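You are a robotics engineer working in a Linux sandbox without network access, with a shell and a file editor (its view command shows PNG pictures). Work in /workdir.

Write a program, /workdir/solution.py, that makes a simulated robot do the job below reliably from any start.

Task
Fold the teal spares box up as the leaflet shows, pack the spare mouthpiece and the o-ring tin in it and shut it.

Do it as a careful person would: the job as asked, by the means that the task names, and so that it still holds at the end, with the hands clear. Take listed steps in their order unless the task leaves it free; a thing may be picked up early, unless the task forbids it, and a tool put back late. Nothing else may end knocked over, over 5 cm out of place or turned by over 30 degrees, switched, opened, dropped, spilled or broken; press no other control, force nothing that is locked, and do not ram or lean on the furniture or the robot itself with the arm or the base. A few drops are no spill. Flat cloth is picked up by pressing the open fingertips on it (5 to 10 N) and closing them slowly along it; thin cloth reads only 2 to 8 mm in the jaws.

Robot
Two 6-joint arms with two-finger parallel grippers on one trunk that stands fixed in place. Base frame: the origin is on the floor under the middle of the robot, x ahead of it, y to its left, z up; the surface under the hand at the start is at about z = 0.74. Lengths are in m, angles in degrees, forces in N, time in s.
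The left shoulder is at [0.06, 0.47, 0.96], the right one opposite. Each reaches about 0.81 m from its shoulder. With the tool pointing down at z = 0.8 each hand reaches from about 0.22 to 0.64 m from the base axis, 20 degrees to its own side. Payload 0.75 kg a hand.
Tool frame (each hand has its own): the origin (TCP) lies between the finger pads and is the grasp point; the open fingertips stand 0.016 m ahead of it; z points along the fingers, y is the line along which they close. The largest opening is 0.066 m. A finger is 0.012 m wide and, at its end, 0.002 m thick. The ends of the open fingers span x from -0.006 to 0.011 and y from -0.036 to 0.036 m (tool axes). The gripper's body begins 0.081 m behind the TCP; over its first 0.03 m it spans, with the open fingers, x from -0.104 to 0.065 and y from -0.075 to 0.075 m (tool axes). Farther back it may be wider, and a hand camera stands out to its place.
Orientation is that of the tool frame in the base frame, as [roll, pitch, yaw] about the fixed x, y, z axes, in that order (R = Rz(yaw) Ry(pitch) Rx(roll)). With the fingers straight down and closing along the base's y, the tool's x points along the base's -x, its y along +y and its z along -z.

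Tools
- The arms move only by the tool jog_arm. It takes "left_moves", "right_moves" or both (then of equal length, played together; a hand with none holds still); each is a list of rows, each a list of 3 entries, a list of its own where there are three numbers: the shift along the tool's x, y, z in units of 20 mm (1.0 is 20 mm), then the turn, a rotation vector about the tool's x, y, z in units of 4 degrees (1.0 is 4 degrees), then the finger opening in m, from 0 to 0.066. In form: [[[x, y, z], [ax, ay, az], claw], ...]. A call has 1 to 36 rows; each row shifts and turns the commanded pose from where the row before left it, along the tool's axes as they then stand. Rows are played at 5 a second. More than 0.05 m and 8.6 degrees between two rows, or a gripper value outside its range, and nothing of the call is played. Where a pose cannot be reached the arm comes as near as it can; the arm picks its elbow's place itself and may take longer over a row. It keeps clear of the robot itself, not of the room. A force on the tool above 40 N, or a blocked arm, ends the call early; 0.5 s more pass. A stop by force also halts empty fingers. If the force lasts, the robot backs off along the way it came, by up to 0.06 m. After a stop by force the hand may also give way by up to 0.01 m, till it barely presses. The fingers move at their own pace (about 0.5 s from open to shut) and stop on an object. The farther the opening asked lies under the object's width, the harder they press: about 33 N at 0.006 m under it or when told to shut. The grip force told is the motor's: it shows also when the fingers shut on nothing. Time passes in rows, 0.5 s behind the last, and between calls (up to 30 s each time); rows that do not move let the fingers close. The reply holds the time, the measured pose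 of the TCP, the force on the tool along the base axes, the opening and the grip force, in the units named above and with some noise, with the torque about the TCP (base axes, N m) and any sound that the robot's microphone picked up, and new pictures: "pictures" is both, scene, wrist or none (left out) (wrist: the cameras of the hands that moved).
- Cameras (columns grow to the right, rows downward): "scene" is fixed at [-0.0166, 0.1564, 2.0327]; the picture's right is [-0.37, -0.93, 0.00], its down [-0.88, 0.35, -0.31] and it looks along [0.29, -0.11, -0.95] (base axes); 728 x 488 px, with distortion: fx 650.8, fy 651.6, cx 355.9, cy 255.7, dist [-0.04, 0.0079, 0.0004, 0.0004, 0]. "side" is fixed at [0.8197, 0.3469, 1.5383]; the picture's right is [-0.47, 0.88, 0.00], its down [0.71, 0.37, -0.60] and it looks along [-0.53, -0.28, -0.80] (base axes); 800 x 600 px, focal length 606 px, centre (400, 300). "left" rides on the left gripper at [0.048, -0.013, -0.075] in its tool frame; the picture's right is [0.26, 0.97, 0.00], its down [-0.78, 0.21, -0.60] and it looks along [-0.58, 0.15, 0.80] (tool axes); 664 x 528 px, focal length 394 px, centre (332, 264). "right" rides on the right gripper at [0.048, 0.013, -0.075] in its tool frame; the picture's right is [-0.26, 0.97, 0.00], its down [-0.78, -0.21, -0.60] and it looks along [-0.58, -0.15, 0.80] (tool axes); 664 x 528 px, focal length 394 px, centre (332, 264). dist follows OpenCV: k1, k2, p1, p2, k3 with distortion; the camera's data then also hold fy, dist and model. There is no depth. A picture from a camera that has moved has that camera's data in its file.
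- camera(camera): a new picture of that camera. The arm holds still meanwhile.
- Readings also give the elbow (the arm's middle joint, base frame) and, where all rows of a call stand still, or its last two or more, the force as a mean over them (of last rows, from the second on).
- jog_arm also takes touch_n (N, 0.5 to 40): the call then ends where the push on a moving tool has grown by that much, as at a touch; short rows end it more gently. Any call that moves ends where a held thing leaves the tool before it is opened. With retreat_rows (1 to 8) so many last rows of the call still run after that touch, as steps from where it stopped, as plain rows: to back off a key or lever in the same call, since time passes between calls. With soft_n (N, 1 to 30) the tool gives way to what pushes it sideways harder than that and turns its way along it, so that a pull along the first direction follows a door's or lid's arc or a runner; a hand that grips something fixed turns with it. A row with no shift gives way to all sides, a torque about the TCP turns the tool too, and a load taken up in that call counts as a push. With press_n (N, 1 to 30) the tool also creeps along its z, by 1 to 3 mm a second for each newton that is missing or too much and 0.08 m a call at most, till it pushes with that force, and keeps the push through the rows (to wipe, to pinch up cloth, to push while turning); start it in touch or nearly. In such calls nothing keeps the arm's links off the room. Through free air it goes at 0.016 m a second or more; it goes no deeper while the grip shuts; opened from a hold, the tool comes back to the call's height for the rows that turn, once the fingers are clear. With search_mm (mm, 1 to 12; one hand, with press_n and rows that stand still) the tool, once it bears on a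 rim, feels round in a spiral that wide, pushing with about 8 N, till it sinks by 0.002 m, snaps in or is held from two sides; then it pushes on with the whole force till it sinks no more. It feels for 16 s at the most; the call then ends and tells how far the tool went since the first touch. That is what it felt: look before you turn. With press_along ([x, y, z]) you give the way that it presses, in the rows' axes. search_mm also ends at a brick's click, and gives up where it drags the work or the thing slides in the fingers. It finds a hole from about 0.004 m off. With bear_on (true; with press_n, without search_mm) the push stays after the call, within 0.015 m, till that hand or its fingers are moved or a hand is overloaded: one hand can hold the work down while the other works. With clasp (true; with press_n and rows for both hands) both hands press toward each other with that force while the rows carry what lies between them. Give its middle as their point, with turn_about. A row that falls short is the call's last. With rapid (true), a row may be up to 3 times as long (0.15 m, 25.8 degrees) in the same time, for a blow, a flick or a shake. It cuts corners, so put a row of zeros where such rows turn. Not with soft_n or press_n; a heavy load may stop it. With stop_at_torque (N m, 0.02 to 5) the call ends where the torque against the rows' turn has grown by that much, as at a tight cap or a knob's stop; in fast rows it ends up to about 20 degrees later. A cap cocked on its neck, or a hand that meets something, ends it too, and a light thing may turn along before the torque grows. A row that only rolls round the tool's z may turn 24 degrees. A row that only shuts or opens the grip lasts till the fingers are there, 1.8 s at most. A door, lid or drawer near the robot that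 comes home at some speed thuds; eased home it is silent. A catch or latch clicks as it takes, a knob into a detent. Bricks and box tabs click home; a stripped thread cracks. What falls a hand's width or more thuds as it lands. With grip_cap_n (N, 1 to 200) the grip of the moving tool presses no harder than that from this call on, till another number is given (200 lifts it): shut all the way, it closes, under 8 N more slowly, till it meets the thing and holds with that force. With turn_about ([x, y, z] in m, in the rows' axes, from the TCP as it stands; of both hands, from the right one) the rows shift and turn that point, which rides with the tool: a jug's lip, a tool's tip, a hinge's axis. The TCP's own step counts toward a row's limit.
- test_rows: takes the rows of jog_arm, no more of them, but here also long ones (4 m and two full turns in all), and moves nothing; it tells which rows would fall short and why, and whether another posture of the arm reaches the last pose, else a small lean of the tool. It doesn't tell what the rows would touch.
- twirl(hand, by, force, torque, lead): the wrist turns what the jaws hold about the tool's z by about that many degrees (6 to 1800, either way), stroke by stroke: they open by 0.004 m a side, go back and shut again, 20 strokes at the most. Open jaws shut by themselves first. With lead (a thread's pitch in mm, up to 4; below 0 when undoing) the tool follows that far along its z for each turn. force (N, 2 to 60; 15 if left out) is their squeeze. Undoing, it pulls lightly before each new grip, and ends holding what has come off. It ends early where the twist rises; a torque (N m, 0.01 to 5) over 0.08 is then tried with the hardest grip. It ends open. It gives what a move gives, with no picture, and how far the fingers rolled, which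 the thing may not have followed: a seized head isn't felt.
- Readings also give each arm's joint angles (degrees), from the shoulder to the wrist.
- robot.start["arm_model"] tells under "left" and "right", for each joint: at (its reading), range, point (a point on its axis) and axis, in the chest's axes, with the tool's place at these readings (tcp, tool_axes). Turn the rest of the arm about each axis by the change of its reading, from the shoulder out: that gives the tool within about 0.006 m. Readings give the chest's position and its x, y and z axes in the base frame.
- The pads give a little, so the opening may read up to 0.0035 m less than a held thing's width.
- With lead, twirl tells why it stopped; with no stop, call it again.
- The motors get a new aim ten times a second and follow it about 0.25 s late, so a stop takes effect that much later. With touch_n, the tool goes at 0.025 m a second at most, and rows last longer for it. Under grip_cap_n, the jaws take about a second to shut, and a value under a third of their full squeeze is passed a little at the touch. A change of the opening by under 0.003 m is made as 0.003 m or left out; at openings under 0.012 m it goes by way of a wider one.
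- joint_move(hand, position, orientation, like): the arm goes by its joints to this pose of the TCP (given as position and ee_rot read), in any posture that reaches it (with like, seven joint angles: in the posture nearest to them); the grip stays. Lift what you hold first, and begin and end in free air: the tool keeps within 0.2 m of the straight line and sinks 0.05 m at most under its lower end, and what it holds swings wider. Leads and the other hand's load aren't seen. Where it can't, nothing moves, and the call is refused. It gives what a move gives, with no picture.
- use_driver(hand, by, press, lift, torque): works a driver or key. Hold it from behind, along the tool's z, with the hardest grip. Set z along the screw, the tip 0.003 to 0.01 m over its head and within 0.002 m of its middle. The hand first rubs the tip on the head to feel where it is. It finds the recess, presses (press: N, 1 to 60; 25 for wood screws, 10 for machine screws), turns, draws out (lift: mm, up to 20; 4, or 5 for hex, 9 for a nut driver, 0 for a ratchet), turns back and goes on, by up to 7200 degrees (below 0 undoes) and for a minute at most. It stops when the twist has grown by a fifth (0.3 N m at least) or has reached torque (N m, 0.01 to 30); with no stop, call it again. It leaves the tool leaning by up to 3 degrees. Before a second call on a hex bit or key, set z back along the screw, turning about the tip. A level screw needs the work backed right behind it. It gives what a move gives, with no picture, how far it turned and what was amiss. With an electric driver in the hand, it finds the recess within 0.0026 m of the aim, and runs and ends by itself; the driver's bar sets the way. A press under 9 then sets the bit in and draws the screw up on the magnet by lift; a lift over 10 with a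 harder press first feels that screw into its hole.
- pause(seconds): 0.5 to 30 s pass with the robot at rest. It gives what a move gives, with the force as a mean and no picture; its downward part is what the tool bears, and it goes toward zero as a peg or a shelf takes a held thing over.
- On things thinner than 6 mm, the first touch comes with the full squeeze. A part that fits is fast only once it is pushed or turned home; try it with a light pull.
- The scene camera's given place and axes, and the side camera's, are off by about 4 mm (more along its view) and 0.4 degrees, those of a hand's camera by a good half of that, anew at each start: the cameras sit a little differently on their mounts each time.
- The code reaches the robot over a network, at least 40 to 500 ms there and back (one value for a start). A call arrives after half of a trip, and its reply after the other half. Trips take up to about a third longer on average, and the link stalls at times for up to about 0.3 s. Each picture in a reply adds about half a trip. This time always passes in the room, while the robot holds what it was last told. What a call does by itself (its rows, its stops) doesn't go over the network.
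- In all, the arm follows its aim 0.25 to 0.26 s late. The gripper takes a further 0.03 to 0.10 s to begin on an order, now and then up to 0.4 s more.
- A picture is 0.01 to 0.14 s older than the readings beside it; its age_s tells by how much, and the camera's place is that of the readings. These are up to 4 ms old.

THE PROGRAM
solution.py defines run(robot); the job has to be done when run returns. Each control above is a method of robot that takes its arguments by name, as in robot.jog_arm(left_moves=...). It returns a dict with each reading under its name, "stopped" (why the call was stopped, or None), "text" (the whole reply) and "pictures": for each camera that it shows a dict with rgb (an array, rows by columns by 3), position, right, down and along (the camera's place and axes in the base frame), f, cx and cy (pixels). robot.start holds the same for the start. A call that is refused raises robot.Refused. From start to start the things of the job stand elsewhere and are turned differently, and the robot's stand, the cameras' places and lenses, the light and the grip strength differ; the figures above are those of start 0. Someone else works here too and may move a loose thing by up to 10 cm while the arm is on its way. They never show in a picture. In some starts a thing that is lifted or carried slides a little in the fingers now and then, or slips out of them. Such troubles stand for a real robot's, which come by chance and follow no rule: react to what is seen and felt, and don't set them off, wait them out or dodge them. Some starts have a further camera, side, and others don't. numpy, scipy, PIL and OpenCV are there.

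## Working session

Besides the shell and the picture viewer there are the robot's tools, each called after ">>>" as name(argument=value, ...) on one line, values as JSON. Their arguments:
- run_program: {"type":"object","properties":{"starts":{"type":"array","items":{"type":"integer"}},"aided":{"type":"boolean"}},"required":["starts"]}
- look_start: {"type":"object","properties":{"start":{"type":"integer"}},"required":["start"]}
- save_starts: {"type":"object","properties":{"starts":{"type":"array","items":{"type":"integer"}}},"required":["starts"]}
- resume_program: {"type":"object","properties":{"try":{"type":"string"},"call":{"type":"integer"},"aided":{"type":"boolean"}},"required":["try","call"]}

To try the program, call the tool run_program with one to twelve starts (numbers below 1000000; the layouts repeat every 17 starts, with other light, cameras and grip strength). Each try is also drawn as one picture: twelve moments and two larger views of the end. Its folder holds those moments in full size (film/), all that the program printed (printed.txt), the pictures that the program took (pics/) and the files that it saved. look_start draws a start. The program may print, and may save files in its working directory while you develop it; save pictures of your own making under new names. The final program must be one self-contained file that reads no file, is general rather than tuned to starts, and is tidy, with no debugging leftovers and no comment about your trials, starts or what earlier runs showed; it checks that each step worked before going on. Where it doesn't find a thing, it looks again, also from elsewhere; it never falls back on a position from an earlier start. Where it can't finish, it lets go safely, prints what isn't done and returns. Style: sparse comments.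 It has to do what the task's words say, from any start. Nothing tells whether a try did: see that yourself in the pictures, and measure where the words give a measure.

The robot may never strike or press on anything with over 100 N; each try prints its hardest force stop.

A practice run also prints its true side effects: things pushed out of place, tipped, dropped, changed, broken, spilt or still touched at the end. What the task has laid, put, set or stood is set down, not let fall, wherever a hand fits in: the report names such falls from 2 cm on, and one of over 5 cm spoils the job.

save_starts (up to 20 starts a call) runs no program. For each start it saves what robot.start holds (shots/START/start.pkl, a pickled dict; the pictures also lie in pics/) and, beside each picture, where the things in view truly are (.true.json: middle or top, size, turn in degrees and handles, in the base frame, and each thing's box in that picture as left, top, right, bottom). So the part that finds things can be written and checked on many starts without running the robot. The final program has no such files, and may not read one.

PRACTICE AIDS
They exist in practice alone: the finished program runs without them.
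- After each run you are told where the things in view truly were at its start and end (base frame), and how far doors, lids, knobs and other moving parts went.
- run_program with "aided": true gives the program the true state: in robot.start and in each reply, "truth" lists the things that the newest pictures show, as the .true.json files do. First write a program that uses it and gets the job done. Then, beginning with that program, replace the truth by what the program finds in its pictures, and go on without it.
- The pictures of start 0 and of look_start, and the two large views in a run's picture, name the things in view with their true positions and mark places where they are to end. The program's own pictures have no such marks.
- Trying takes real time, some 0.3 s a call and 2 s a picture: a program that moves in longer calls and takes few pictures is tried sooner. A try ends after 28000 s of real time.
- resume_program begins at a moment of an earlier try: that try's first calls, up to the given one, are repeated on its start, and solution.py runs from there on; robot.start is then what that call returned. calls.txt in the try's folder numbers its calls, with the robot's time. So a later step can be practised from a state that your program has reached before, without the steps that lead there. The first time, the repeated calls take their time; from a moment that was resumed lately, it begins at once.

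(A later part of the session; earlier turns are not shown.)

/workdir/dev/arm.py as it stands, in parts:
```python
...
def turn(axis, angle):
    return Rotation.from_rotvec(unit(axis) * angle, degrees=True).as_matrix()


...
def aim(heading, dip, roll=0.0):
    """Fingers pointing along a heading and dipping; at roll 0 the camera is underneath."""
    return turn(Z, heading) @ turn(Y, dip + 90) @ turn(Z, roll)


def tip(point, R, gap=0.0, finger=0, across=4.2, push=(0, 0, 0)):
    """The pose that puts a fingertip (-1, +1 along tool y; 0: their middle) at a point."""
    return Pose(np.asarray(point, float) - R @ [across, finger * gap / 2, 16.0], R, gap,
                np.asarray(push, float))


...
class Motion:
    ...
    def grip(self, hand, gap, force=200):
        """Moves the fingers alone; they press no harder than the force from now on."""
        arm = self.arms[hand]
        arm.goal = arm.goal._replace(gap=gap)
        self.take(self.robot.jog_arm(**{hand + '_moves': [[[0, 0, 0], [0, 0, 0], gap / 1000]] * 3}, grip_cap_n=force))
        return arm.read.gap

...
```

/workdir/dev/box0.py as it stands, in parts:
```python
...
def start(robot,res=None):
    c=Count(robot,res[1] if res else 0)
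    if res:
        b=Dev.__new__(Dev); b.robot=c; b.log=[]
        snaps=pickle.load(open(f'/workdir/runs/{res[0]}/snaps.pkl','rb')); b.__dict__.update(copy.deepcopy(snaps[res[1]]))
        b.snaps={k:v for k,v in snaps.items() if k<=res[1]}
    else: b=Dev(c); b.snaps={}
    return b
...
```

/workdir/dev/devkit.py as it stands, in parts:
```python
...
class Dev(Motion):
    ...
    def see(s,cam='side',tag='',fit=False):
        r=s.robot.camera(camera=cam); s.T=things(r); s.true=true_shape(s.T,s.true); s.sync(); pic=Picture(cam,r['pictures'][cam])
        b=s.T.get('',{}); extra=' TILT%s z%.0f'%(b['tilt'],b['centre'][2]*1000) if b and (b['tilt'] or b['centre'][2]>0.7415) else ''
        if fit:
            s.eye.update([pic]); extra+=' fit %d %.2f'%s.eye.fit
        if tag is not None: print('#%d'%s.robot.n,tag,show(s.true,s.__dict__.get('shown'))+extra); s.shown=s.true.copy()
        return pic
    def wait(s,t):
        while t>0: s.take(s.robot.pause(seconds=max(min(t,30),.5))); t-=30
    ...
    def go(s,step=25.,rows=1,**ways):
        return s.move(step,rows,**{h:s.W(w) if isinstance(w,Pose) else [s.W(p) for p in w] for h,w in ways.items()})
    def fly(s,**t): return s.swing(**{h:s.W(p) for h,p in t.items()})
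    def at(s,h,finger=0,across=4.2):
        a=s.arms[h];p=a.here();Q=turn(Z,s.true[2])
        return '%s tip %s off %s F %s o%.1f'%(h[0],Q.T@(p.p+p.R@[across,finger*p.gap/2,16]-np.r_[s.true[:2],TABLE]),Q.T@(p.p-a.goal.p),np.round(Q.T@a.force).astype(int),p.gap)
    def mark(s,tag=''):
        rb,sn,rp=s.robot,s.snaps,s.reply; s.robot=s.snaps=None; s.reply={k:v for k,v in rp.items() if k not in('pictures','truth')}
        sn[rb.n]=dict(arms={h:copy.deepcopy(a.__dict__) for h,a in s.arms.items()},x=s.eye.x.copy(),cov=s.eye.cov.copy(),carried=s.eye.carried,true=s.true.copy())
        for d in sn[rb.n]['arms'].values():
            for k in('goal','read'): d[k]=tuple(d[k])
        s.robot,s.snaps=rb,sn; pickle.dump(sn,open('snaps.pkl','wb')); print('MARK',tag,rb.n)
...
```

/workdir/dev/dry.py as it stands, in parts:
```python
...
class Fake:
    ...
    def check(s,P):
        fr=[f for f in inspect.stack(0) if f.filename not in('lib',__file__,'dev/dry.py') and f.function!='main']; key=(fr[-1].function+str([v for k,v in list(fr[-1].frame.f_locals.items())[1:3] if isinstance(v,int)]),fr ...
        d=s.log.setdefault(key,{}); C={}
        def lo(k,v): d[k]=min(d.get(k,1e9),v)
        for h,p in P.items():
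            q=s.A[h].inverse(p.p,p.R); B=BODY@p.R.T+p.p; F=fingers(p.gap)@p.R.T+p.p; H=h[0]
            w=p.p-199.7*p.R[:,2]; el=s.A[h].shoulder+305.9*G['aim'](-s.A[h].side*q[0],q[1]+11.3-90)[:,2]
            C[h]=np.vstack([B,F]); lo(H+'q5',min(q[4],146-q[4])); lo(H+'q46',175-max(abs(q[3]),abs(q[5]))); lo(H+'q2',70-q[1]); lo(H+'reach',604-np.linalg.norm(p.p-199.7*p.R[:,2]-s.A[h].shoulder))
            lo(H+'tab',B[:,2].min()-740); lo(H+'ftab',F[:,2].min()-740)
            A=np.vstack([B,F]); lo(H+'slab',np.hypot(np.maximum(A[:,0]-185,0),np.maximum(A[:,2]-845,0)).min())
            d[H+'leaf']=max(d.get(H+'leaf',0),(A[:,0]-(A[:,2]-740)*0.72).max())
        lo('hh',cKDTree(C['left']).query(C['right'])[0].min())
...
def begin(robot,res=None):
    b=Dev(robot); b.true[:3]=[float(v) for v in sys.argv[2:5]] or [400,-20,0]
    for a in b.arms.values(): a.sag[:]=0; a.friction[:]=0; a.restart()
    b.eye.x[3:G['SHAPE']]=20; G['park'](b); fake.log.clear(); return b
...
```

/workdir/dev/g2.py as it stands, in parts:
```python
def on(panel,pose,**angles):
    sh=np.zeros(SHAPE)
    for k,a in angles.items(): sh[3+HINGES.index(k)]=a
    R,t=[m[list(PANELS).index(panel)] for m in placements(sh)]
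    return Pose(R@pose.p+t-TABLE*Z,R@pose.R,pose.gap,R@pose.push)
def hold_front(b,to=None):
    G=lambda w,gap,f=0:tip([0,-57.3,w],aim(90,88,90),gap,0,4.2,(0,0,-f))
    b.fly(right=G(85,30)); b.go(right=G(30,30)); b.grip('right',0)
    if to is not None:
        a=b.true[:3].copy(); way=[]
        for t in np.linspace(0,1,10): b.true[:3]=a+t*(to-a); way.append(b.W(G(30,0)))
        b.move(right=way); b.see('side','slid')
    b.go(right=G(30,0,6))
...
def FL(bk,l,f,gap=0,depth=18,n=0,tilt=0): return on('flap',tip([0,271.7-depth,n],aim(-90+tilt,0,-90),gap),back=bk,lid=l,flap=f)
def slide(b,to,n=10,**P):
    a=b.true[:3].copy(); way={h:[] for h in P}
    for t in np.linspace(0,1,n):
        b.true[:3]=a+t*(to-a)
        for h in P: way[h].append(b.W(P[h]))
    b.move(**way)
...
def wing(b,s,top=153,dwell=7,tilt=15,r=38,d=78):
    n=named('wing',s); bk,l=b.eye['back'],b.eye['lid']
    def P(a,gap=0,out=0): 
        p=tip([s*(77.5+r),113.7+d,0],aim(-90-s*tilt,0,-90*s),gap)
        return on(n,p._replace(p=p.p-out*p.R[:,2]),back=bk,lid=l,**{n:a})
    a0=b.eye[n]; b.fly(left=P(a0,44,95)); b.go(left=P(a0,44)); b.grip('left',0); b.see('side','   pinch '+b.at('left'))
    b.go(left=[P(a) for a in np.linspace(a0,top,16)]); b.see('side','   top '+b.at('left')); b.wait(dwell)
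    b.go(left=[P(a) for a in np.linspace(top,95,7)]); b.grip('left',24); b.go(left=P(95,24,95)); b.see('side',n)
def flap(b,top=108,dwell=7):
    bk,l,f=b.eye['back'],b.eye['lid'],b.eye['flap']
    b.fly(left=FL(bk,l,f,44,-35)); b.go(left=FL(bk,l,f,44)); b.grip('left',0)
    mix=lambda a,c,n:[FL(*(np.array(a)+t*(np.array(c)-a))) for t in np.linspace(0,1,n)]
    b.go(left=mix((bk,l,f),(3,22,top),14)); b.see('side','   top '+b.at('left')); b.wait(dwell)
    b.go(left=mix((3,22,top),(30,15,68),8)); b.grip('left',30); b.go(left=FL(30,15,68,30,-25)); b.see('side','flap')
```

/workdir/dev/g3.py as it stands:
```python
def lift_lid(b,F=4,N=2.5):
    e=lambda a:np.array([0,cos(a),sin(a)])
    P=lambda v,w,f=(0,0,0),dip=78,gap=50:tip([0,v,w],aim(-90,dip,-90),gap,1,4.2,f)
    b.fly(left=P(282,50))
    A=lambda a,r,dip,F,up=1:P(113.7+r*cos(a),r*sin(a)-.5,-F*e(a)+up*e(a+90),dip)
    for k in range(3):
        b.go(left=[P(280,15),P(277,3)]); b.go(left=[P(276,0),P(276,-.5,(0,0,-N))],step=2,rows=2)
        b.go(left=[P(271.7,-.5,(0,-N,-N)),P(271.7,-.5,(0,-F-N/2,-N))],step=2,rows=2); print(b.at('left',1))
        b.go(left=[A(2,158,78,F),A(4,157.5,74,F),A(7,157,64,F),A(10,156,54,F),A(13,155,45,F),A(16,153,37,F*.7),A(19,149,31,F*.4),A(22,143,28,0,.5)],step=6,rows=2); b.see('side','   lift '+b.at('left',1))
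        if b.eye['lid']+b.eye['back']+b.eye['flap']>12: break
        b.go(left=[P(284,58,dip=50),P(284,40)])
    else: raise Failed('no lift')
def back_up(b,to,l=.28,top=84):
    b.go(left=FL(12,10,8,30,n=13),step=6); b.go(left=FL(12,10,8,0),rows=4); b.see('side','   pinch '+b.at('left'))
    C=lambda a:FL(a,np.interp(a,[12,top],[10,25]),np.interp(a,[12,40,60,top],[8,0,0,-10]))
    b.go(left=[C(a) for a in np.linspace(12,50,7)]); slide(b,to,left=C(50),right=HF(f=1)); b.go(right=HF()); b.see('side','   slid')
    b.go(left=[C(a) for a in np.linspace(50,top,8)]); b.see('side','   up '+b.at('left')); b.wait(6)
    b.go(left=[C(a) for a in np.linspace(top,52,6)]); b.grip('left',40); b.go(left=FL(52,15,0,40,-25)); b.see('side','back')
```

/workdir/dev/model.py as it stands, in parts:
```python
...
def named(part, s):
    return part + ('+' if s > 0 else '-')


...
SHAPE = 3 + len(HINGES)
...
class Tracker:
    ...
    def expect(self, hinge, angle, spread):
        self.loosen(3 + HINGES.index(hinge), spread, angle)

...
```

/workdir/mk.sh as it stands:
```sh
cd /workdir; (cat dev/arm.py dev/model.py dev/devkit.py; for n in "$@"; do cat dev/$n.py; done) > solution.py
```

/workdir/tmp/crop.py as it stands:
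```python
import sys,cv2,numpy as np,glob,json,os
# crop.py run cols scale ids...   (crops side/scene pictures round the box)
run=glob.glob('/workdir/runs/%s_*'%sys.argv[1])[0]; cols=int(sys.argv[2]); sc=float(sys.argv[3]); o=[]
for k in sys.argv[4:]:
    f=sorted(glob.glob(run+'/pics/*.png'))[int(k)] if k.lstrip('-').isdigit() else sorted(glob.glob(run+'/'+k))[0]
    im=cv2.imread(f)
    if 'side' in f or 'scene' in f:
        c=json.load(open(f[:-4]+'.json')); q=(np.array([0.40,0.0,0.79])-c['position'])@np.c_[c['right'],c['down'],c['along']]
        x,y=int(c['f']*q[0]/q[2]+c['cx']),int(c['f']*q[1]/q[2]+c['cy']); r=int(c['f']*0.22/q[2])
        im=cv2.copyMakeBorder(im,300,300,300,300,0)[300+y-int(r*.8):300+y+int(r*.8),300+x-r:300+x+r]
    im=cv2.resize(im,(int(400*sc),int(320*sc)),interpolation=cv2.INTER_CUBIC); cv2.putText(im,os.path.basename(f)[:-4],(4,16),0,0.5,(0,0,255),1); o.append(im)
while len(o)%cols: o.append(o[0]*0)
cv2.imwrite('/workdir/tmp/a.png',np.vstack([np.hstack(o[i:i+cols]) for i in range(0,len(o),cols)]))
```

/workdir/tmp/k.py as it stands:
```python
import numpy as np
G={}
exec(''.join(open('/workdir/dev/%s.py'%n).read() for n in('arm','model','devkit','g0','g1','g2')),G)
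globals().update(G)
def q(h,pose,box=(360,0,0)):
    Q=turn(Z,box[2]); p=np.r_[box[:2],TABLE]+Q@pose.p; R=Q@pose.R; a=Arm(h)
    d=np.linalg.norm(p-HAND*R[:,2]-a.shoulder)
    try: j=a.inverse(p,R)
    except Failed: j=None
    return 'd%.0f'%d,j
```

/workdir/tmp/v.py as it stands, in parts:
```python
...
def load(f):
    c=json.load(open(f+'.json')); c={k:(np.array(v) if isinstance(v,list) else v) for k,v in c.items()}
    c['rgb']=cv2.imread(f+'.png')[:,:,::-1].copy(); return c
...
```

>>> resume_program(try="029_start0", call=149, aided=true)

```text
start 0: the program ran to its end; ended at 750 s after 242 calls; force stops 0; side effects: parcel front is still touched; parcel inner is still touched; picture: runs/033_start0/film.png
truly, at the start (base frame, m): teal spares box middle [0.359, -0.031, 0.741], turned -12.0 degrees; spare mouthpiece middle [0.379, 0.291, 0.749], turned 10.0 degrees; teal spares box inside top [0.359, -0.029, 0.742], turned -12.0 degrees; o-ring tin middle [0.393, -0.251, 0.748], turned -88.0 degrees; teal spares box lid middle [0.395, 0.135, 0.741], turned to -0.0 degrees (shut 90.0, open 0.0); teal spares box lid flap middle [0.412, 0.212, 0.741], turned to -0.0 degrees (shut 90.0, open 0.0); teal spares box left lid wing middle [0.301, 0.159, 0.741], turned to 0.0 degrees (shut 90.0, open 0.0); teal spares box back wall middle [0.378, 0.054, 0.741], turned to -0.0 degrees (shut 90.0, open 0.0); teal spares box right lid wing middle [0.491, 0.118, 0.741], turned to 0.0 degrees (shut 90.0, open 0.0); teal spares box inner wall middle [0.328, -0.172, 0.741], turned to -0.0 degrees (shut 90.0, open 0.0); teal spares box wall top middle [0.334, -0.144, 0.741], turned to -0.0 degrees (shut 90.0, open 0.0); teal spares box left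 back ear middle [0.272, 0.076, 0.741], turned to 0.0 degrees (shut 90.0, open 0.0); teal spares box front wall middle [0.341, -0.115, 0.741], turned to -0.0 degrees (shut 90.0, open 0.0); teal spares box right front ear middle [0.446, -0.138, 0.741], turned to -0.0 degrees (shut 90.0, open 0.0); teal spares box right back ear middle [0.483, 0.031, 0.741], turned to 0.0 degrees (shut 90.0, open 0.0); teal spares box left front ear middle [0.235, -0.092, 0.741], turned to -0.0 degrees (shut 90.0, open 0.0)
truly, at the end (base frame, m): teal spares box middle [0.354, -0.048, 0.741], turned -2.0 degrees; spare mouthpiece middle [0.379, 0.291, 0.749], turned 10.0 degrees; teal spares box inside top [0.354, -0.047, 0.742], turned -2.0 degrees; o-ring tin middle [0.393, -0.251, 0.748], turned -88.0 degrees; teal spares box wall top middle [0.352, -0.106, 0.795], turned to 91.2 degrees (shut 90.0, open 0.0); teal spares box inner wall middle [0.352, -0.103, 0.768], turned to 89.3 degrees (shut 90.0, open 0.0); teal spares box front wall middle [0.352, -0.108, 0.768], turned to 90.0 degrees (shut 90.0, open 0.0); teal spares box lid flap middle [0.362, 0.2, 0.741], turned to 0.8 degrees (shut 90.0, open 0.0); teal spares box right front ear middle [0.404, -0.107, 0.768], turned to 89.6 degrees (shut 90.0, open 0.0); teal spares box left front ear middle [0.3, -0.104, 0.768], turned to 89.6 degrees (shut 90.0, open 0.0); teal spares box right side middle [0.435, -0.051, 0.768], turned to 89.5 degrees (shut 90.0, open 0.0); teal spares box left side middle [0.273, -0.046, 0.768], turned to 89.4 degrees (shut 90.0, open 0.0); teal spares box lid middle [0.359, 0.121, 0.741], turned to 0.2 degrees (shut 90.0, open 0.0); teal spares box right back ear middle [0.408, 0.008, 0.768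], turned to 88.3 degrees (shut 90.0, open 0.0); teal spares box left back ear middle [0.303, 0.012, 0.769], turned to 86.6 degrees (shut 90.0, open 0.0); teal spares box right lid wing middle [0.457, 0.121, 0.741], turned to 0.2 degrees (shut 90.0, open 0.0)
truly, parts that move: teal spares box lid turns from 90 (shut) to 0 (open) degrees: -0 at the start, -0.5 to 6.1 on the way, 0.2 at the end; teal spares box lid flap turns from 90 (shut) to 0 (open) degrees: -0 at the start, -0.7 to 7.1 on the way, 0.8 at the end; teal spares box left lid wing turns from 90 (shut) to 0 (open) degrees: 0 at the start, 0 to 0.4 on the way, 0.3 at the end; teal spares box back wall turns from 90 (shut) to 0 (open) degrees: -0 at the start, -1.2 to 0.3 on the way, -1.2 at the end; teal spares box right lid wing turns from 90 (shut) to 0 (open) degrees: 0 at the start, 0 to 0.3 on the way, 0.2 at the end; teal spares box inner wall turns from 90 (shut) to 0 (open) degrees: -0 at the start, -0 to 91.8 on the way, 89.3 at the end; teal spares box wall top turns from 90 (shut) to 0 (open) degrees: -0 at the start, -0 to 91.2 on the way, 91.2 at the end; teal spares box left back ear turns from 90 (shut) to 0 (open) degrees: 0 at the start, 0 to 86.8 on the way, 86.6 at the end
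#154 slid [350.3 -42.9 -0.4] FW90 WT89 IW92 BW-1 S+90 F+90 B+88 S-90 F-90 B-87 TILT2 z743
2.5 0 4 84 4.9,-0.9 -2.7,-0.4 >7 | 5.3,-1.0 -2.4,0.1 >1 | 4.6,-0.9 -2.0,0.2 >7 | 5.2,-1.0 -2.4,-0.4 >6
5 0 4 84 4.9,-0.9 -2.8,-0.8 >6 | 5.4,-0.9 -2.6,-0.6 >7 | 4.4,-1.1 3.1,-0.6 >7 | 5.4,-1.0 -2.1,-0.8 >7
5 0 2 84 5.0,-1.2 3.8,-0.8 >0 | 4.2,-0.9 2.8,-0.9 >0 | 3.8,-1.1 2.7,-0.7 >6 | 4.5,-1.0 3.6,-1.0 >0
2.5 0 4 90 5.2,0.7 -15.4,3.5 >0 | 5.3,0.9 -13.5,1.8 >0 | 5.0,0.8 -14.7,3.1 >0 | 5.0,0.9 -15.5,2.8 >0
5 0 4 90 5.0,0.6 -2.1,1.1 >0 | 5.9,0.5 -3.5,0.9 >0 | 6.3,0.7 -2.1,0.7 >0 | 5.9,0.4 -8.9,1.1 >0
4 7 4 90 5.8,0.6 -1.7,1.1 -2.2,0.7 >1 | 5.6,0.9 -15.2,1.3 -16.0,0.9 >0 | 4.0,0.4 -14.5,1.6 -15.5,0.7 >0 | 5.9,0.8 -13.7,1.3 -14.2,0.7 >0
5 0 4 96 5.3,5.6 3.6,6.3 >0 | 6.2,6.0 4.2,6.4 >0 | 6.7,5.8 5.3,6.5 >0 | 4.8,5.6 3.6,6.4 >0
5 0 6 72 3.8,-0.3 -3.4,0.2 >5 | 3.8,-0.3 -3.4,0.7 >7 | 4.8,-0.6 -4.1,0.1 >0 | 4.0,-0.5 -3.2,0.3 >0
```

```bash
cd /workdir
python3 - <<'E'
s=open('dev/g3.py').read()
s=s.replace("def lift_lid(b,F=4,N=2.5)","def lift_lid(b,F=4,N=5)").replace("dip=78,gap=50","dip=83,gap=50").replace("(0,-F-N/2,-N)","(0,-F-N*.7,-N)").replace("A(2,158,78,F),A(4,157.5,74,F),A(7,157,64,F),A(10,156,54,F)","A(2,158,83,F),A(4,157.5,80,F),A(7,157,70,F),A(10,156,57,F)")
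open('dev/g3.py','w').write(s)
E
sh mk.sh g0 g1 g2 g3 f5
```

```text
(no output)
```

>>> resume_program(try="029_start0", call=149, aided=true)

```text
start 0: the program ran to its end; ended at 553 s after 31 calls; force stops 0; side effects: parcel front is still touched; parcel inner is still touched; parcel right dust is still touched; parcel flap is still touched; picture: runs/034_start0/film.png
truly, at the start (base frame, m): teal spares box middle [0.359, -0.031, 0.741], turned -12.0 degrees; spare mouthpiece middle [0.379, 0.291, 0.749], turned 10.0 degrees; teal spares box inside top [0.359, -0.029, 0.742], turned -12.0 degrees; o-ring tin middle [0.393, -0.251, 0.748], turned -88.0 degrees; teal spares box lid middle [0.395, 0.135, 0.741], turned to -0.0 degrees (shut 90.0, open 0.0); teal spares box lid flap middle [0.412, 0.212, 0.741], turned to -0.0 degrees (shut 90.0, open 0.0); teal spares box left lid wing middle [0.301, 0.159, 0.741], turned to 0.0 degrees (shut 90.0, open 0.0); teal spares box back wall middle [0.378, 0.054, 0.741], turned to -0.0 degrees (shut 90.0, open 0.0); teal spares box right lid wing middle [0.491, 0.118, 0.741], turned to 0.0 degrees (shut 90.0, open 0.0); teal spares box inner wall middle [0.328, -0.172, 0.741], turned to -0.0 degrees (shut 90.0, open 0.0); teal spares box wall top middle [0.334, -0.144, 0.741], turned to -0.0 degrees (shut 90.0, open 0.0); teal spares box left back ear middle [0.272, 0.076, 0.741], turned to 0.0 degrees (shut 90.0, open 0.0); teal spares box front wall middle [0.341, -0.115, 0.741], turned to -0.0 degrees (shut 90.0, open 0.0); teal spares box right front ear middle [0.446, -0.138, 0.741], turned to -0.0 degrees (shut 90.0, open 0.0); teal spares box right back ear middle [0.483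, 0.031, 0.741], turned to 0.0 degrees (shut 90.0, open 0.0); teal spares box left front ear middle [0.235, -0.092, 0.741], turned to -0.0 degrees (shut 90.0, open 0.0)
truly, at the end (base frame, m): teal spares box middle [0.346, 0.02, 0.743], turned 0.0 degrees; spare mouthpiece middle [0.379, 0.291, 0.749], turned 10.0 degrees; teal spares box inside top [0.346, 0.021, 0.744], turned 0.0 degrees; o-ring tin middle [0.393, -0.251, 0.748], turned -88.0 degrees; teal spares box wall top middle [0.346, -0.039, 0.795], turned to 91.5 degrees (shut 90.0, open 0.0); teal spares box inner wall middle [0.346, -0.036, 0.768], turned to 89.0 degrees (shut 90.0, open 0.0); teal spares box front wall middle [0.346, -0.04, 0.768], turned to 89.8 degrees (shut 90.0, open 0.0); teal spares box right lid wing middle [0.407, 0.159, 0.827], turned to 142.7 degrees (shut 90.0, open 0.0); teal spares box right front ear middle [0.398, -0.038, 0.768], turned to 89.6 degrees (shut 90.0, open 0.0); teal spares box left front ear middle [0.294, -0.038, 0.768], turned to 89.6 degrees (shut 90.0, open 0.0); teal spares box lid middle [0.346, 0.165, 0.815], turned to 0.5 degrees (shut 90.0, open 0.0); teal spares box lid flap middle [0.346, 0.228, 0.861], turned to -13.7 degrees (shut 90.0, open 0.0); teal spares box right side middle [0.427, 0.019, 0.77], turned to 89.6 degrees (shut 90.0, open 0.0); teal spares box left side middle [0.264, 0.019, 0.77], turned to 89.5 degrees (shut 90.0, open 0.0); teal spares box right back ear middle [0.398, 0.076, 0.772], turned to 89.8 degrees (shut 90.0, open 0.0); teal spares box back wall middle [0.346, 0.101, 0.762], turned to 37.2 degrees (shut 90.0, open 0.0)
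truly, parts that move: teal spares box lid turns from 90 (shut) to 0 (open) degrees: -0 at the start, -0.7 to 14.4 on the way, 0.5 at the end; teal spares box lid flap turns from 90 (shut) to 0 (open) degrees: -0 at the start, -13.7 to 9.8 on the way, -13.7 at the end; teal spares box left lid wing turns from 90 (shut) to 0 (open) degrees: 0 at the start, 0 to 0.4 on the way, 0.4 at the end; teal spares box back wall turns from 90 (shut) to 0 (open) degrees: -0 at the start, -1.2 to 90.4 on the way, 37.2 at the end; teal spares box right lid wing turns from 90 (shut) to 0 (open) degrees: 0 at the start, 0 to 142.7 on the way, 142.7 at the end; teal spares box inner wall turns from 90 (shut) to 0 (open) degrees: -0 at the start, -0 to 91.8 on the way, 89 at the end; teal spares box wall top turns from 90 (shut) to 0 (open) degrees: -0 at the start, -0 to 91.5 on the way, 91.5 at the end; teal spares box left back ear turns from 90 (shut) to 0 (open) degrees: 0 at the start, 0 to 90 on the way, 90 at the end
#154 slid [350.1 -42.9 -0.2] FW90 WT89 IW92 BW-1 S+90 F+90 B+88 S-90 F-90 B-87 TILT2 z743
l tip [ -2.6 268.8  -0.8] off [-2.5 -3.7 -0.1] F [-2 10  1] o51.5
#161    lift l tip [ -2.6 247.4  50.6] off [-2.4  0.9 -2.4] F [-2  0  2] o50.4 [350.8 -44.3 -0.6] IW91 BW11 LID6 FL2 TILT2 z743
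MARK lifted 161
#164    pinch l tip [ -0.3 238.5  67.7] off [-0.2 -2.1 -0.3] F [ 0 -4  0] o0.7 WT90 BW14 LID8 FL10 TILT3 z743
#168    slid [346.2 20.3 0.5] BW53 LID11 FL3 B-88 TILT2 z743
#170    up l tip [  0.7  25.9 190.9] off [0.6 1.7 2.8] F [-3  4  1] o0.7 [345.8 19.5 0.3] BW90 LID12 FL-5 B+90 B-90 TILT1 z742
#175 back WT91 IW89 BW41 LID0 FL1 TILT1 z742
MARK back 175
#179    pinch l tip [113.1 159.7  84.2] off [-2.4 -0.  -2.9] F [ 0 -1  1] o0.7 BW36 LID4 TILT1 z742
   TEXT left hand out of reach, approached as far as the arm can: row 30 (row 30: joint 6 at its end (1 is at the shoulder); short by 0.005 m and 3.0 degrees)
FAILED out of reach
```

```bash
cd /workdir; python3 - <<'E'
exec(open('/workdir/tmp/k.py').read())
import pickle
st=pickle.load(open('shots/0/start.pkl','rb'))
for h in('left','right'): print([ (j['range']) for j in st['arm_model'][h]['joints']] if 'joints' in st['arm_model'][h] else st['arm_model'][h])
def WP(s,bk,l,a,tilt=15,r=38,d=78,flip=1):
    n=named('wing',s); p=tip([s*(77.5+r),113.7+d,0],aim(-90-s*tilt,0,-90*s*flip),0)
    return on(n,p,back=bk,lid=l,**{n:a})
for bk,l in((41,0),(52,15),(70,10)):
  for s in(1,-1):
    for a in(0,50,100,153): print(bk,l,s,a,q('left',WP(s,bk,l,a),(346,20,0)))
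E
python3 tmp/crop.py 034 3 1.2 2 3 4 5 6 7
```

```text
{'at': [43.71, 20.07, 0.0, 77.82, 0.1, 83.41, 43.43], 'range': [[-175.0, 175.0], [-104.0, 70.0], [0.0, 0.0], [2.0, 178.0], [-175.0, 175.0], [-105.0, 126.0], [-175.0, 175.0]], 'point': [[0.06, 0.47, -0.048], [0.06, 0.47, 0.0], [0.06, 0.47, 0.0], [0.1748, 0.3602, 0.2614], [0.318, 0.2233, 0.2339], [0.3896, 0.1549, 0.2202], [0.3878, 0.1564, 0.1155]], 'axis': [[0.0, 0.0, -1.0], [0.691, 0.7229, 0.0], [0.0, 0.0, 0.0], [0.691, 0.7229, 0.0], [-0.716, 0.6845, 0.1372], [0.6908, 0.723, -0.0018], [0.0176, -0.0144, 0.9997]], 'slides': [False, False, False, False, False, False, False], 'tcp': [0.3862, 0.1577, 0.0205], 'tool_axes': [[-0.9999, 0.0038, 0.0168], [0.004, 0.9999, 0.0143], [-0.0168, 0.0144, -0.9998]]}
{'at': [41.52, 11.13, 0.0, 85.48, 0.01, 84.55, 41.21], 'range': [[-175.0, 175.0], [-104.0, 70.0], [0.0, 0.0], [2.0, 178.0], [-175.0, 175.0], [-105.0, 126.0], [-175.0, 175.0]], 'point': [[0.06, -0.47, -0.0481], [0.06, -0.47, 0.0], [0.06, -0.47, 0.0], [0.1471, -0.3929, 0.2829], [0.2959, -0.2611, 0.2598], [0.3702, -0.1953, 0.2483], [0.3686, -0.1967, 0.1436]], 'axis': [[0.0, 0.0, 1.0], [-0.6629, 0.7487, 0.0], [0.0, 0.0, 0.0], [-0.6629, 0.7487, 0.0], [0.7437, 0.6585, -0.1151], [-0.6629, 0.7487, 0.0002], [-0.0153, -0.0133, -0.9998]], 'slides': [False, False, False, False, False, False, False], 'tcp': [0.3673, -0.1979, 0.0486], 'tool_axes': [[-0.9999, -0.0046, 0.0145], [-0.0048, 0.9999, -0.0132], [-0.0145, -0.0133, -0.9998]]}
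41 0 1 0 ('d481', array([ 16.2,  41.2,  86.4, -55.6,  69.5,  19.6]))
41 0 1 50 ('d468', array([ 23.3,  32.4,  90.1, -45. ,  60.5,  55. ]))
41 0 1 100 ('d406', array([ 29.7,  20.6, 107.1, -45.4,  40.9, 101.4]))
41 0 1 153 ('d323', array([  30.6,   15.2,  126.9,  -86.7,   26.4, -166. ]))
41 0 -1 0 ('d174', array([  50.5,    6.1,  157.9, -153.3,   36. ,  -86.5]))
41 0 -1 50 ('d242', array([ 51.6,  -0.9, 144.3, -88.2,  14. , 157.8]))
41 0 -1 100 ('d309', array([ 41.2,   6.1, 129.9, -53.7,  34.1,  83. ]))
41 0 -1 153 ('d340', array([ 28.9,  17.4, 123.1, -61.4,  51. ,  49.6]))
52 15 1 0 ('d530', array([ 28. ,  40.6,  69.4, -28.1,  75.2, -16.4]))
52 15 1 50 ('d542', array([ 36.4,  40.2,  64.3, -15.2,  77. ,  19.1]))
52 15 1 100 ('d497', array([44. , 29.8, 81. , -4.7, 61.7, 57.4]))
52 15 1 153 ('d411', array([ 46. ,  17.5, 105.8,  -2. ,  36. , 105.7]))
52 15 -1 0 ('d283', array([ 65.8,  -0.1, 135.7,  15. ,  18.2,  98. ]))
52 15 -1 50 ('d365', array([ 65.2,   8.1, 117.1,   6.1,  40.6,  58.8]))
52 15 -1 100 ('d422', array([ 56. ,  16.3, 103.1,  -8.2,  55.5,  28.8]))
52 15 -1 153 ('d425', array([ 44.1,  19.7, 102.3, -24.4,  59.1,  -1.5]))
70 10 1 0 ('d574', array([ 34.9,  48.9,  48.7, -16.6,  89.4, -32.4]))
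70 10 1 50 ('d595', array([42.9, 56. , 32.6, -5.4, 99.5,  7.4]))
70 10 1 100 ('d558', array([50.3, 42.5, 57.4,  5.1, 82.2, 48.7]))
70 10 1 153 ('d474', array([53. , 25.9, 88.3, 10.7, 55.7, 93.6]))
70 10 -1 0 ('d359', array([ 71.1,   7.5, 118.7,  16.9,  40.8,  96. ]))
70 10 -1 50 ('d440', array([69.8, 19.3, 98.1, 10.9, 61.3, 54.2]))
70 10 -1 100 ('d492', array([61.6, 28.1, 82.8,  0. , 74.5, 18.6]))
70 10 -1 153 ('d486', array([ 51.1,  28.1,  84.7, -12.8,  73.7, -18.6]))
```

View /workdir/tmp/a.png

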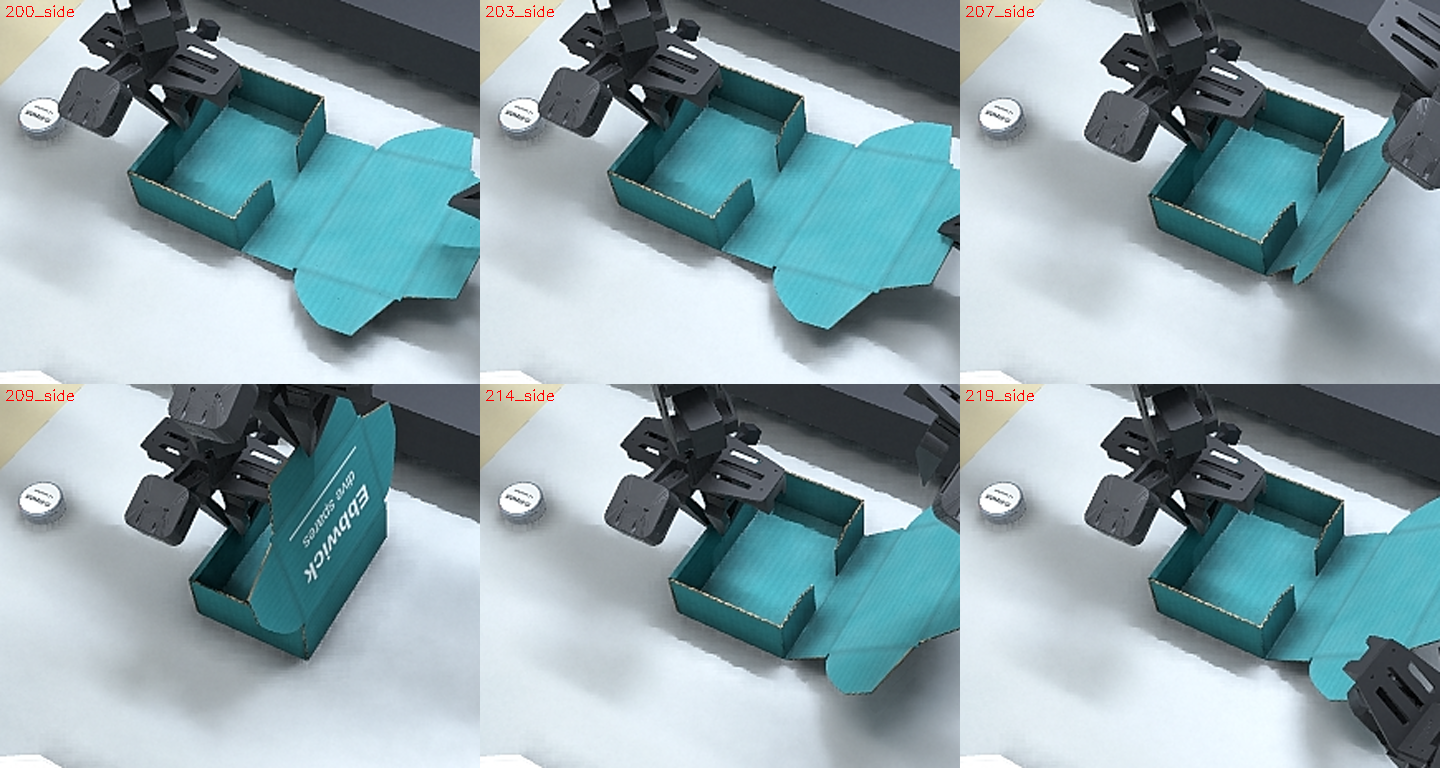

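```bash
cd /workdir; python3 - <<'E'
s=open('dev/g3.py').read()
a=s.index('    b.go(left=[C(a) for a in np.linspace(top,52,6)])')
s=s[:a]+'''    b.go(left=mix((top,25,-10),(54,60,0),8)); b.see('side','   lid '+b.at('left')); b.wait(6)
    b.go(left=mix((54,60,0),(50,28,0),6)); b.grip('left',40); b.go(left=FL(50,28,0,40,-25)); b.see('side','back')
def mix(a,c,n,**k): return [FL(*(np.array(a)+t*(np.array(c)-a)),**k) for t in np.linspace(0,1,n)]
HF=lambda w=30,gap=0,f=6:tip([0,-57.3,w],aim(90,91,90),gap,0,4.2,(0,0,-f))
'''
open('dev/g3.py','w').write(s)
E
cat > dev/f5.py <<'E'
RES=('034_start0',161)
def main(robot):
    b=begin(robot,RES)
    if hasattr(b,'dry'): hold_front(b,np.array([350,-45,0.])); lift_lid(b)
    back_up(b,np.array([345,20,0.])); b.mark('back')
    if hasattr(b,'dry'): b.eye.x[3:SHAPE]=0; b.eye.expect('back',46,1); b.eye.expect('lid',26,1)
    for s in(1,-1): wing(b,s)
    b.mark('wings'); flap(b); b.mark('flap')
E
python3 dev/dry.py g0,g1,g2,g3,f5 364 0 0; sh mk.sh g0 g1 g2 g3 f5
```

```text
('back_up[]', 17) {'hh': 10}
('back_up[]', 18) {'lreach': 5, 'hh': 5}
('back_up[]', 19) {'lreach': 5, 'hh': 4}
('wing[1, 153]', 47) {'hh': 4}
('wing[1, 153]', 48) {'hh': 3}
('wing[-1, 153]', 47) {'hh': 4}
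('wing[-1, 153]', 48) {'hh': 4}
leaflet foot must lie beyond x=469
```

>>> resume_program(try="034_start0", call=161, aided=true)

```text
start 0: the program ran to its end; ended at 538 s after 11 calls; force stops 0; side effects: parcel front is still touched; parcel inner is still touched; parcel flap is still touched; picture: runs/035_start0/film.png
truly, at the start (base frame, m): teal spares box middle [0.359, -0.031, 0.741], turned -12.0 degrees; spare mouthpiece middle [0.379, 0.291, 0.749], turned 10.0 degrees; teal spares box inside top [0.359, -0.029, 0.742], turned -12.0 degrees; o-ring tin middle [0.393, -0.251, 0.748], turned -88.0 degrees; teal spares box lid middle [0.395, 0.135, 0.741], turned to -0.0 degrees (shut 90.0, open 0.0); teal spares box lid flap middle [0.412, 0.212, 0.741], turned to -0.0 degrees (shut 90.0, open 0.0); teal spares box left lid wing middle [0.301, 0.159, 0.741], turned to 0.0 degrees (shut 90.0, open 0.0); teal spares box back wall middle [0.378, 0.054, 0.741], turned to -0.0 degrees (shut 90.0, open 0.0); teal spares box right lid wing middle [0.491, 0.118, 0.741], turned to 0.0 degrees (shut 90.0, open 0.0); teal spares box inner wall middle [0.328, -0.172, 0.741], turned to -0.0 degrees (shut 90.0, open 0.0); teal spares box wall top middle [0.334, -0.144, 0.741], turned to -0.0 degrees (shut 90.0, open 0.0); teal spares box left back ear middle [0.272, 0.076, 0.741], turned to 0.0 degrees (shut 90.0, open 0.0); teal spares box front wall middle [0.341, -0.115, 0.741], turned to -0.0 degrees (shut 90.0, open 0.0); teal spares box right front ear middle [0.446, -0.138, 0.741], turned to -0.0 degrees (shut 90.0, open 0.0); teal spares box right back ear middle [0.483, 0.031, 0.741], turned to 0.0 degrees (shut 90.0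, open 0.0); teal spares box left front ear middle [0.235, -0.092, 0.741], turned to -0.0 degrees (shut 90.0, open 0.0)
truly, at the end (base frame, m): teal spares box middle [0.347, 0.021, 0.743], turned 0.0 degrees; spare mouthpiece middle [0.379, 0.291, 0.749], turned 10.0 degrees; teal spares box inside top [0.347, 0.022, 0.744], turned 0.0 degrees; o-ring tin middle [0.393, -0.251, 0.748], turned -88.0 degrees; teal spares box wall top middle [0.346, -0.037, 0.795], turned to 92.8 degrees (shut 90.0, open 0.0); teal spares box inner wall middle [0.346, -0.035, 0.768], turned to 87.7 degrees (shut 90.0, open 0.0); teal spares box front wall middle [0.346, -0.039, 0.768], turned to 90.4 degrees (shut 90.0, open 0.0); teal spares box lid flap middle [0.347, 0.053, 0.932], turned to -2.4 degrees (shut 90.0, open 0.0); teal spares box right front ear middle [0.398, -0.037, 0.768], turned to 90.0 degrees (shut 90.0, open 0.0); teal spares box left front ear middle [0.294, -0.037, 0.768], turned to 90.0 degrees (shut 90.0, open 0.0); teal spares box lid middle [0.347, 0.067, 0.854], turned to 8.8 degrees (shut 90.0, open 0.0); teal spares box right side middle [0.428, 0.02, 0.77], turned to 89.6 degrees (shut 90.0, open 0.0); teal spares box left side middle [0.265, 0.021, 0.77], turned to 89.5 degrees (shut 90.0, open 0.0); teal spares box back wall middle [0.347, 0.08, 0.772], turned to 90.4 degrees (shut 90.0, open 0.0); teal spares box right back ear middle [0.399, 0.077, 0.772], turned to 90.0 degrees (shut 90.0, open 0.0); teal spares box left back ear middle [0.294, 0.078, 0.772], turned to 90.0 degrees (shut 90.0, open 0.0)
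truly, parts that move: teal spares box lid turns from 90 (shut) to 0 (open) degrees: -0 at the start, -0.7 to 14.4 on the way, 8.8 at the end; teal spares box lid flap turns from 90 (shut) to 0 (open) degrees: -0 at the start, -2.5 to 9.1 on the way, -2.4 at the end; teal spares box left lid wing turns from 90 (shut) to 0 (open) degrees: 0 at the start, 0 to 0.4 on the way, 0.4 at the end; teal spares box back wall turns from 90 (shut) to 0 (open) degrees: -0 at the start, -1.2 to 90.4 on the way, 90.4 at the end; teal spares box right lid wing turns from 90 (shut) to 0 (open) degrees: 0 at the start, 0 to 0.3 on the way, 0.2 at the end; teal spares box inner wall turns from 90 (shut) to 0 (open) degrees: -0 at the start, -0 to 91.8 on the way, 87.7 at the end; teal spares box wall top turns from 90 (shut) to 0 (open) degrees: -0 at the start, -0 to 92.8 on the way, 92.8 at the end; teal spares box left back ear turns from 90 (shut) to 0 (open) degrees: 0 at the start, 0 to 90 on the way, 90 at the end
#164    pinch l tip [ -0.6 237.9  67.7] off [-0.6 -2.7 -0.3] F [ 1 -2  1] o0.7 [350.8 -44.1 -0.6] FW90 WT90 IW91 BW13 LID8 FL9 S+90 F+90 B+88 S-90 F-90 B-87 TILT2 z743
#168    slid [344.8 21.9 0.3] WT91 IW90 BW56 LID9 FL3 B-88 TILT1 z742
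   TEXT the right forearm leant on something, up to 10 N
#170    up l tip [  1.6  29.3 193.4] off [1.6 5.  5.3] F [-6 14  3] o0.7 [345.1 20.7 -0.1] WT93 IW88 BW90 FL-2 B+90 B-90 TILT2 z743
   TEXT the right forearm leant on something, up to 9 N
   TEXT left hand out of reach, approached as far as the arm can: row 7 (row 7: the arm would meet the other arm; short by 0.004 m and 2.0 degrees)
   TEXT the right forearm leant on something, up to 7 N
FAILED out of reach
```

```bash
cd /workdir; python3 - <<'E'
s=open('dev/dry.py').read()
s=s.replace("C[h]=np.vstack([B,F]);","ax=np.linspace(w+30*(w-el)/300,el,12); ring=np.array([[1,0,0],[-1,0,0],[0,1,0],[0,-1,0],[0,0,1],[0,0,-1],[.7,.7,0],[.7,-.7,0],[-.7,.7,0],[-.7,-.7,0]])*38; C[h]=np.vstack([B,F,(ax[:,None]+ring).reshape(-1,3)]);")
open('dev/dry.py','w').write(s)
s=open('dev/g3.py').read()
s=s[:s.index('HF=lambda')]+'''def HF(w=34,gap=0,f=6,out=0,lean=32):
    p=tip([-10,-57.3,w],turn(Y,-lean)@aim(90,91,90),gap,0,4.2,(0,0,-f)); return p._replace(p=p.p+out*Z)
def hold_front(b,to=None):
    b.fly(right=HF(gap=30,f=0,out=55)); b.go(right=HF(gap=30,f=0)); b.grip('right',0)
    if to is not None: slide(b,to,right=HF(f=0)); b.see('side','slid')
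    b.go(right=HF())
def wing(b,s,top=153,dwell=7,tilt=15,r=38,d=78,flip=-1):
    n=named('wing',s); bk,l=b.eye['back'],b.eye['lid']
    def P(a,gap=0,out=0): 
        p=tip([s*(77.5+r),113.7+d,0],aim(-90-s*tilt,0,-90*s*flip),gap)
        return on(n,p._replace(p=p.p-out*p.R[:,2]),back=bk,lid=l,**{n:a})
    a0=b.eye[n]; b.fly(left=P(a0,44,95)); b.go(left=P(a0,44)); b.grip('left',0); b.see('side','   pinch '+b.at('left'))
    b.go(left=[P(a) for a in np.linspace(a0,top,16)]); b.see('side','   top '+b.at('left')); b.wait(dwell)
    b.go(left=[P(a) for a in np.linspace(top,95,7)]); b.grip('left',24); b.go(left=P(95,24,95)); b.see('side',n)
'''
open('dev/g3.py','w').write(s)
E
python3 dev/dry.py g0,g1,g2,g3,f5 364 0 0;  python3 - <<'E'
exec(open('/workdir/tmp/k.py').read()); exec(open('/workdir/dev/g3.py').read())
print(HF().R, q('right',HF(),(345,20,0)))
def WP(s,bk,l,a,tilt=15,r=38,d=78,flip=1):
    n=named('wing',s); p=tip([s*(77.5+r),113.7+d,0],aim(-90-s*tilt,0,-90*s*flip),0)
    return on(n,p,back=bk,lid=l,**{n:a})
for fl in(1,-1):
  for s in(1,-1):
    for a in(0,90,153): p=WP(s,46,26,a,flip=fl); print(fl,s,a,q('left',p,(346,20,0)),'D405',p.p+p.R@[-104,0,-100])
E
```

```text
('back_up[]', 18) {'lreach': 5}
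('back_up[]', 19) {'lreach': 5}
('wing[1, 153]', 33) {'lq46': -4}
('wing[-1, 153]', 33) {'lq46': -4}
('wing[-1, 153]', 34) {'lq46': -4}
leaflet foot must lie beyond x=421
[[-0.8  0.   0.5]
 [ 0.   1.  -0. ]
 [-0.5 -0.  -0.8]] ('d466', array([ 69.4,  39.6,  90.7, -43.1,  47.3,  98.9]))
1 1 0 ('d540', array([ 29.8,  42.2,  65.4, -23.3,  78.1, -21.4])) D405 [250.  147.3 193.8]
1 1 90 ('d524', array([44.5, 35.6, 71.5, -2.3, 70.9, 46.2])) D405 [ 77.5 -16.8 247.1]
1 1 153 ('d426', array([ 48. ,  19.7, 101.9,   4. ,  41.4, 100.3])) D405 [-76.2  72.8 218. ]
1 -1 0 ('d301', array([ 67.3,   1.8, 131.7,  16.9,  25.2,  96.3])) D405 [-250.   147.3  193.8]
1 -1 90 ('d431', array([ 59.8,  18.3, 100.5,  -1.8,  58.6,  31.1])) D405 [-77.5 -16.8 247.1]
1 -1 153 ('d439', array([ 46.1,  21.8,  98.5, -19.4,  62.6,  -7.5])) D405 [ 76.2  72.8 218. ]
-1 1 0 ('d533', array([ 30.2,  40.5,  68.2, -23.5,  77. , 158.7])) D405 [ 41.  164.6 247.1]
-1 1 90 ('d518', array([  43.9,   34.4,   73.6,   -2.3,   69.9, -133.1])) D405 [ 77.5 199.3 235.8]
-1 1 153 ('d428', array([ 46.9,  19.9, 101.4,   3.5,  41.6, -78.3])) D405 [110.  180.3 242. ]
-1 -1 0 ('d304', array([ 65.8,   2. , 131.1,  15.4,  25.4, -80.8])) D405 [-41.  164.6 247.1]
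-1 -1 90 ('d424', array([  59.2,   17.2,  102.4,   -1.8,   57.9, -148.2])) D405 [-77.5 199.3 235.8]
-1 -1 153 ('d431', array([ 46.4,  20.5, 100.5, -19.6,  61.9, 172.5])) D405 [-110.   180.3  242. ]
```

```bash
cd /workdir; sed -i 's/out=0,lean=32/out=0,lean=45/; s/tip(\[-10,-57.3,w\]/tip([8,-57.3,w]/; s/flip=-1/flip=1/' dev/g3.py; sed -i 's/\[345,20,0.\]/[345,30,0.]/' dev/f5.py; cat > dev/f5.py <<'E'
RES=('029_start0',149)
def main(robot):
    b=begin(robot,RES); hold_front(b,np.array([350,-45,0.])); lift_lid(b); b.mark('lifted')
    back_up(b,np.array([345,30,0.])); b.mark('back')
    if hasattr(b,'dry'): b.eye.x[3:SHAPE]=0; b.eye.expect('back',46,1); b.eye.expect('lid',26,1)
    for s in(1,-1): wing(b,s)
    b.mark('wings'); flap(b); b.mark('flap')
E
python3 dev/dry.py g0,g1,g2,g3,f5 364 0 0; sh mk.sh g0 g1 g2 g3 f5
```

```text
('back_up[]', 18) {'lreach': 13}
('back_up[]', 19) {'lreach': 13}
('wing[-1, 153]', 33) {'hh': 14}
leaflet foot must lie beyond x=469
```

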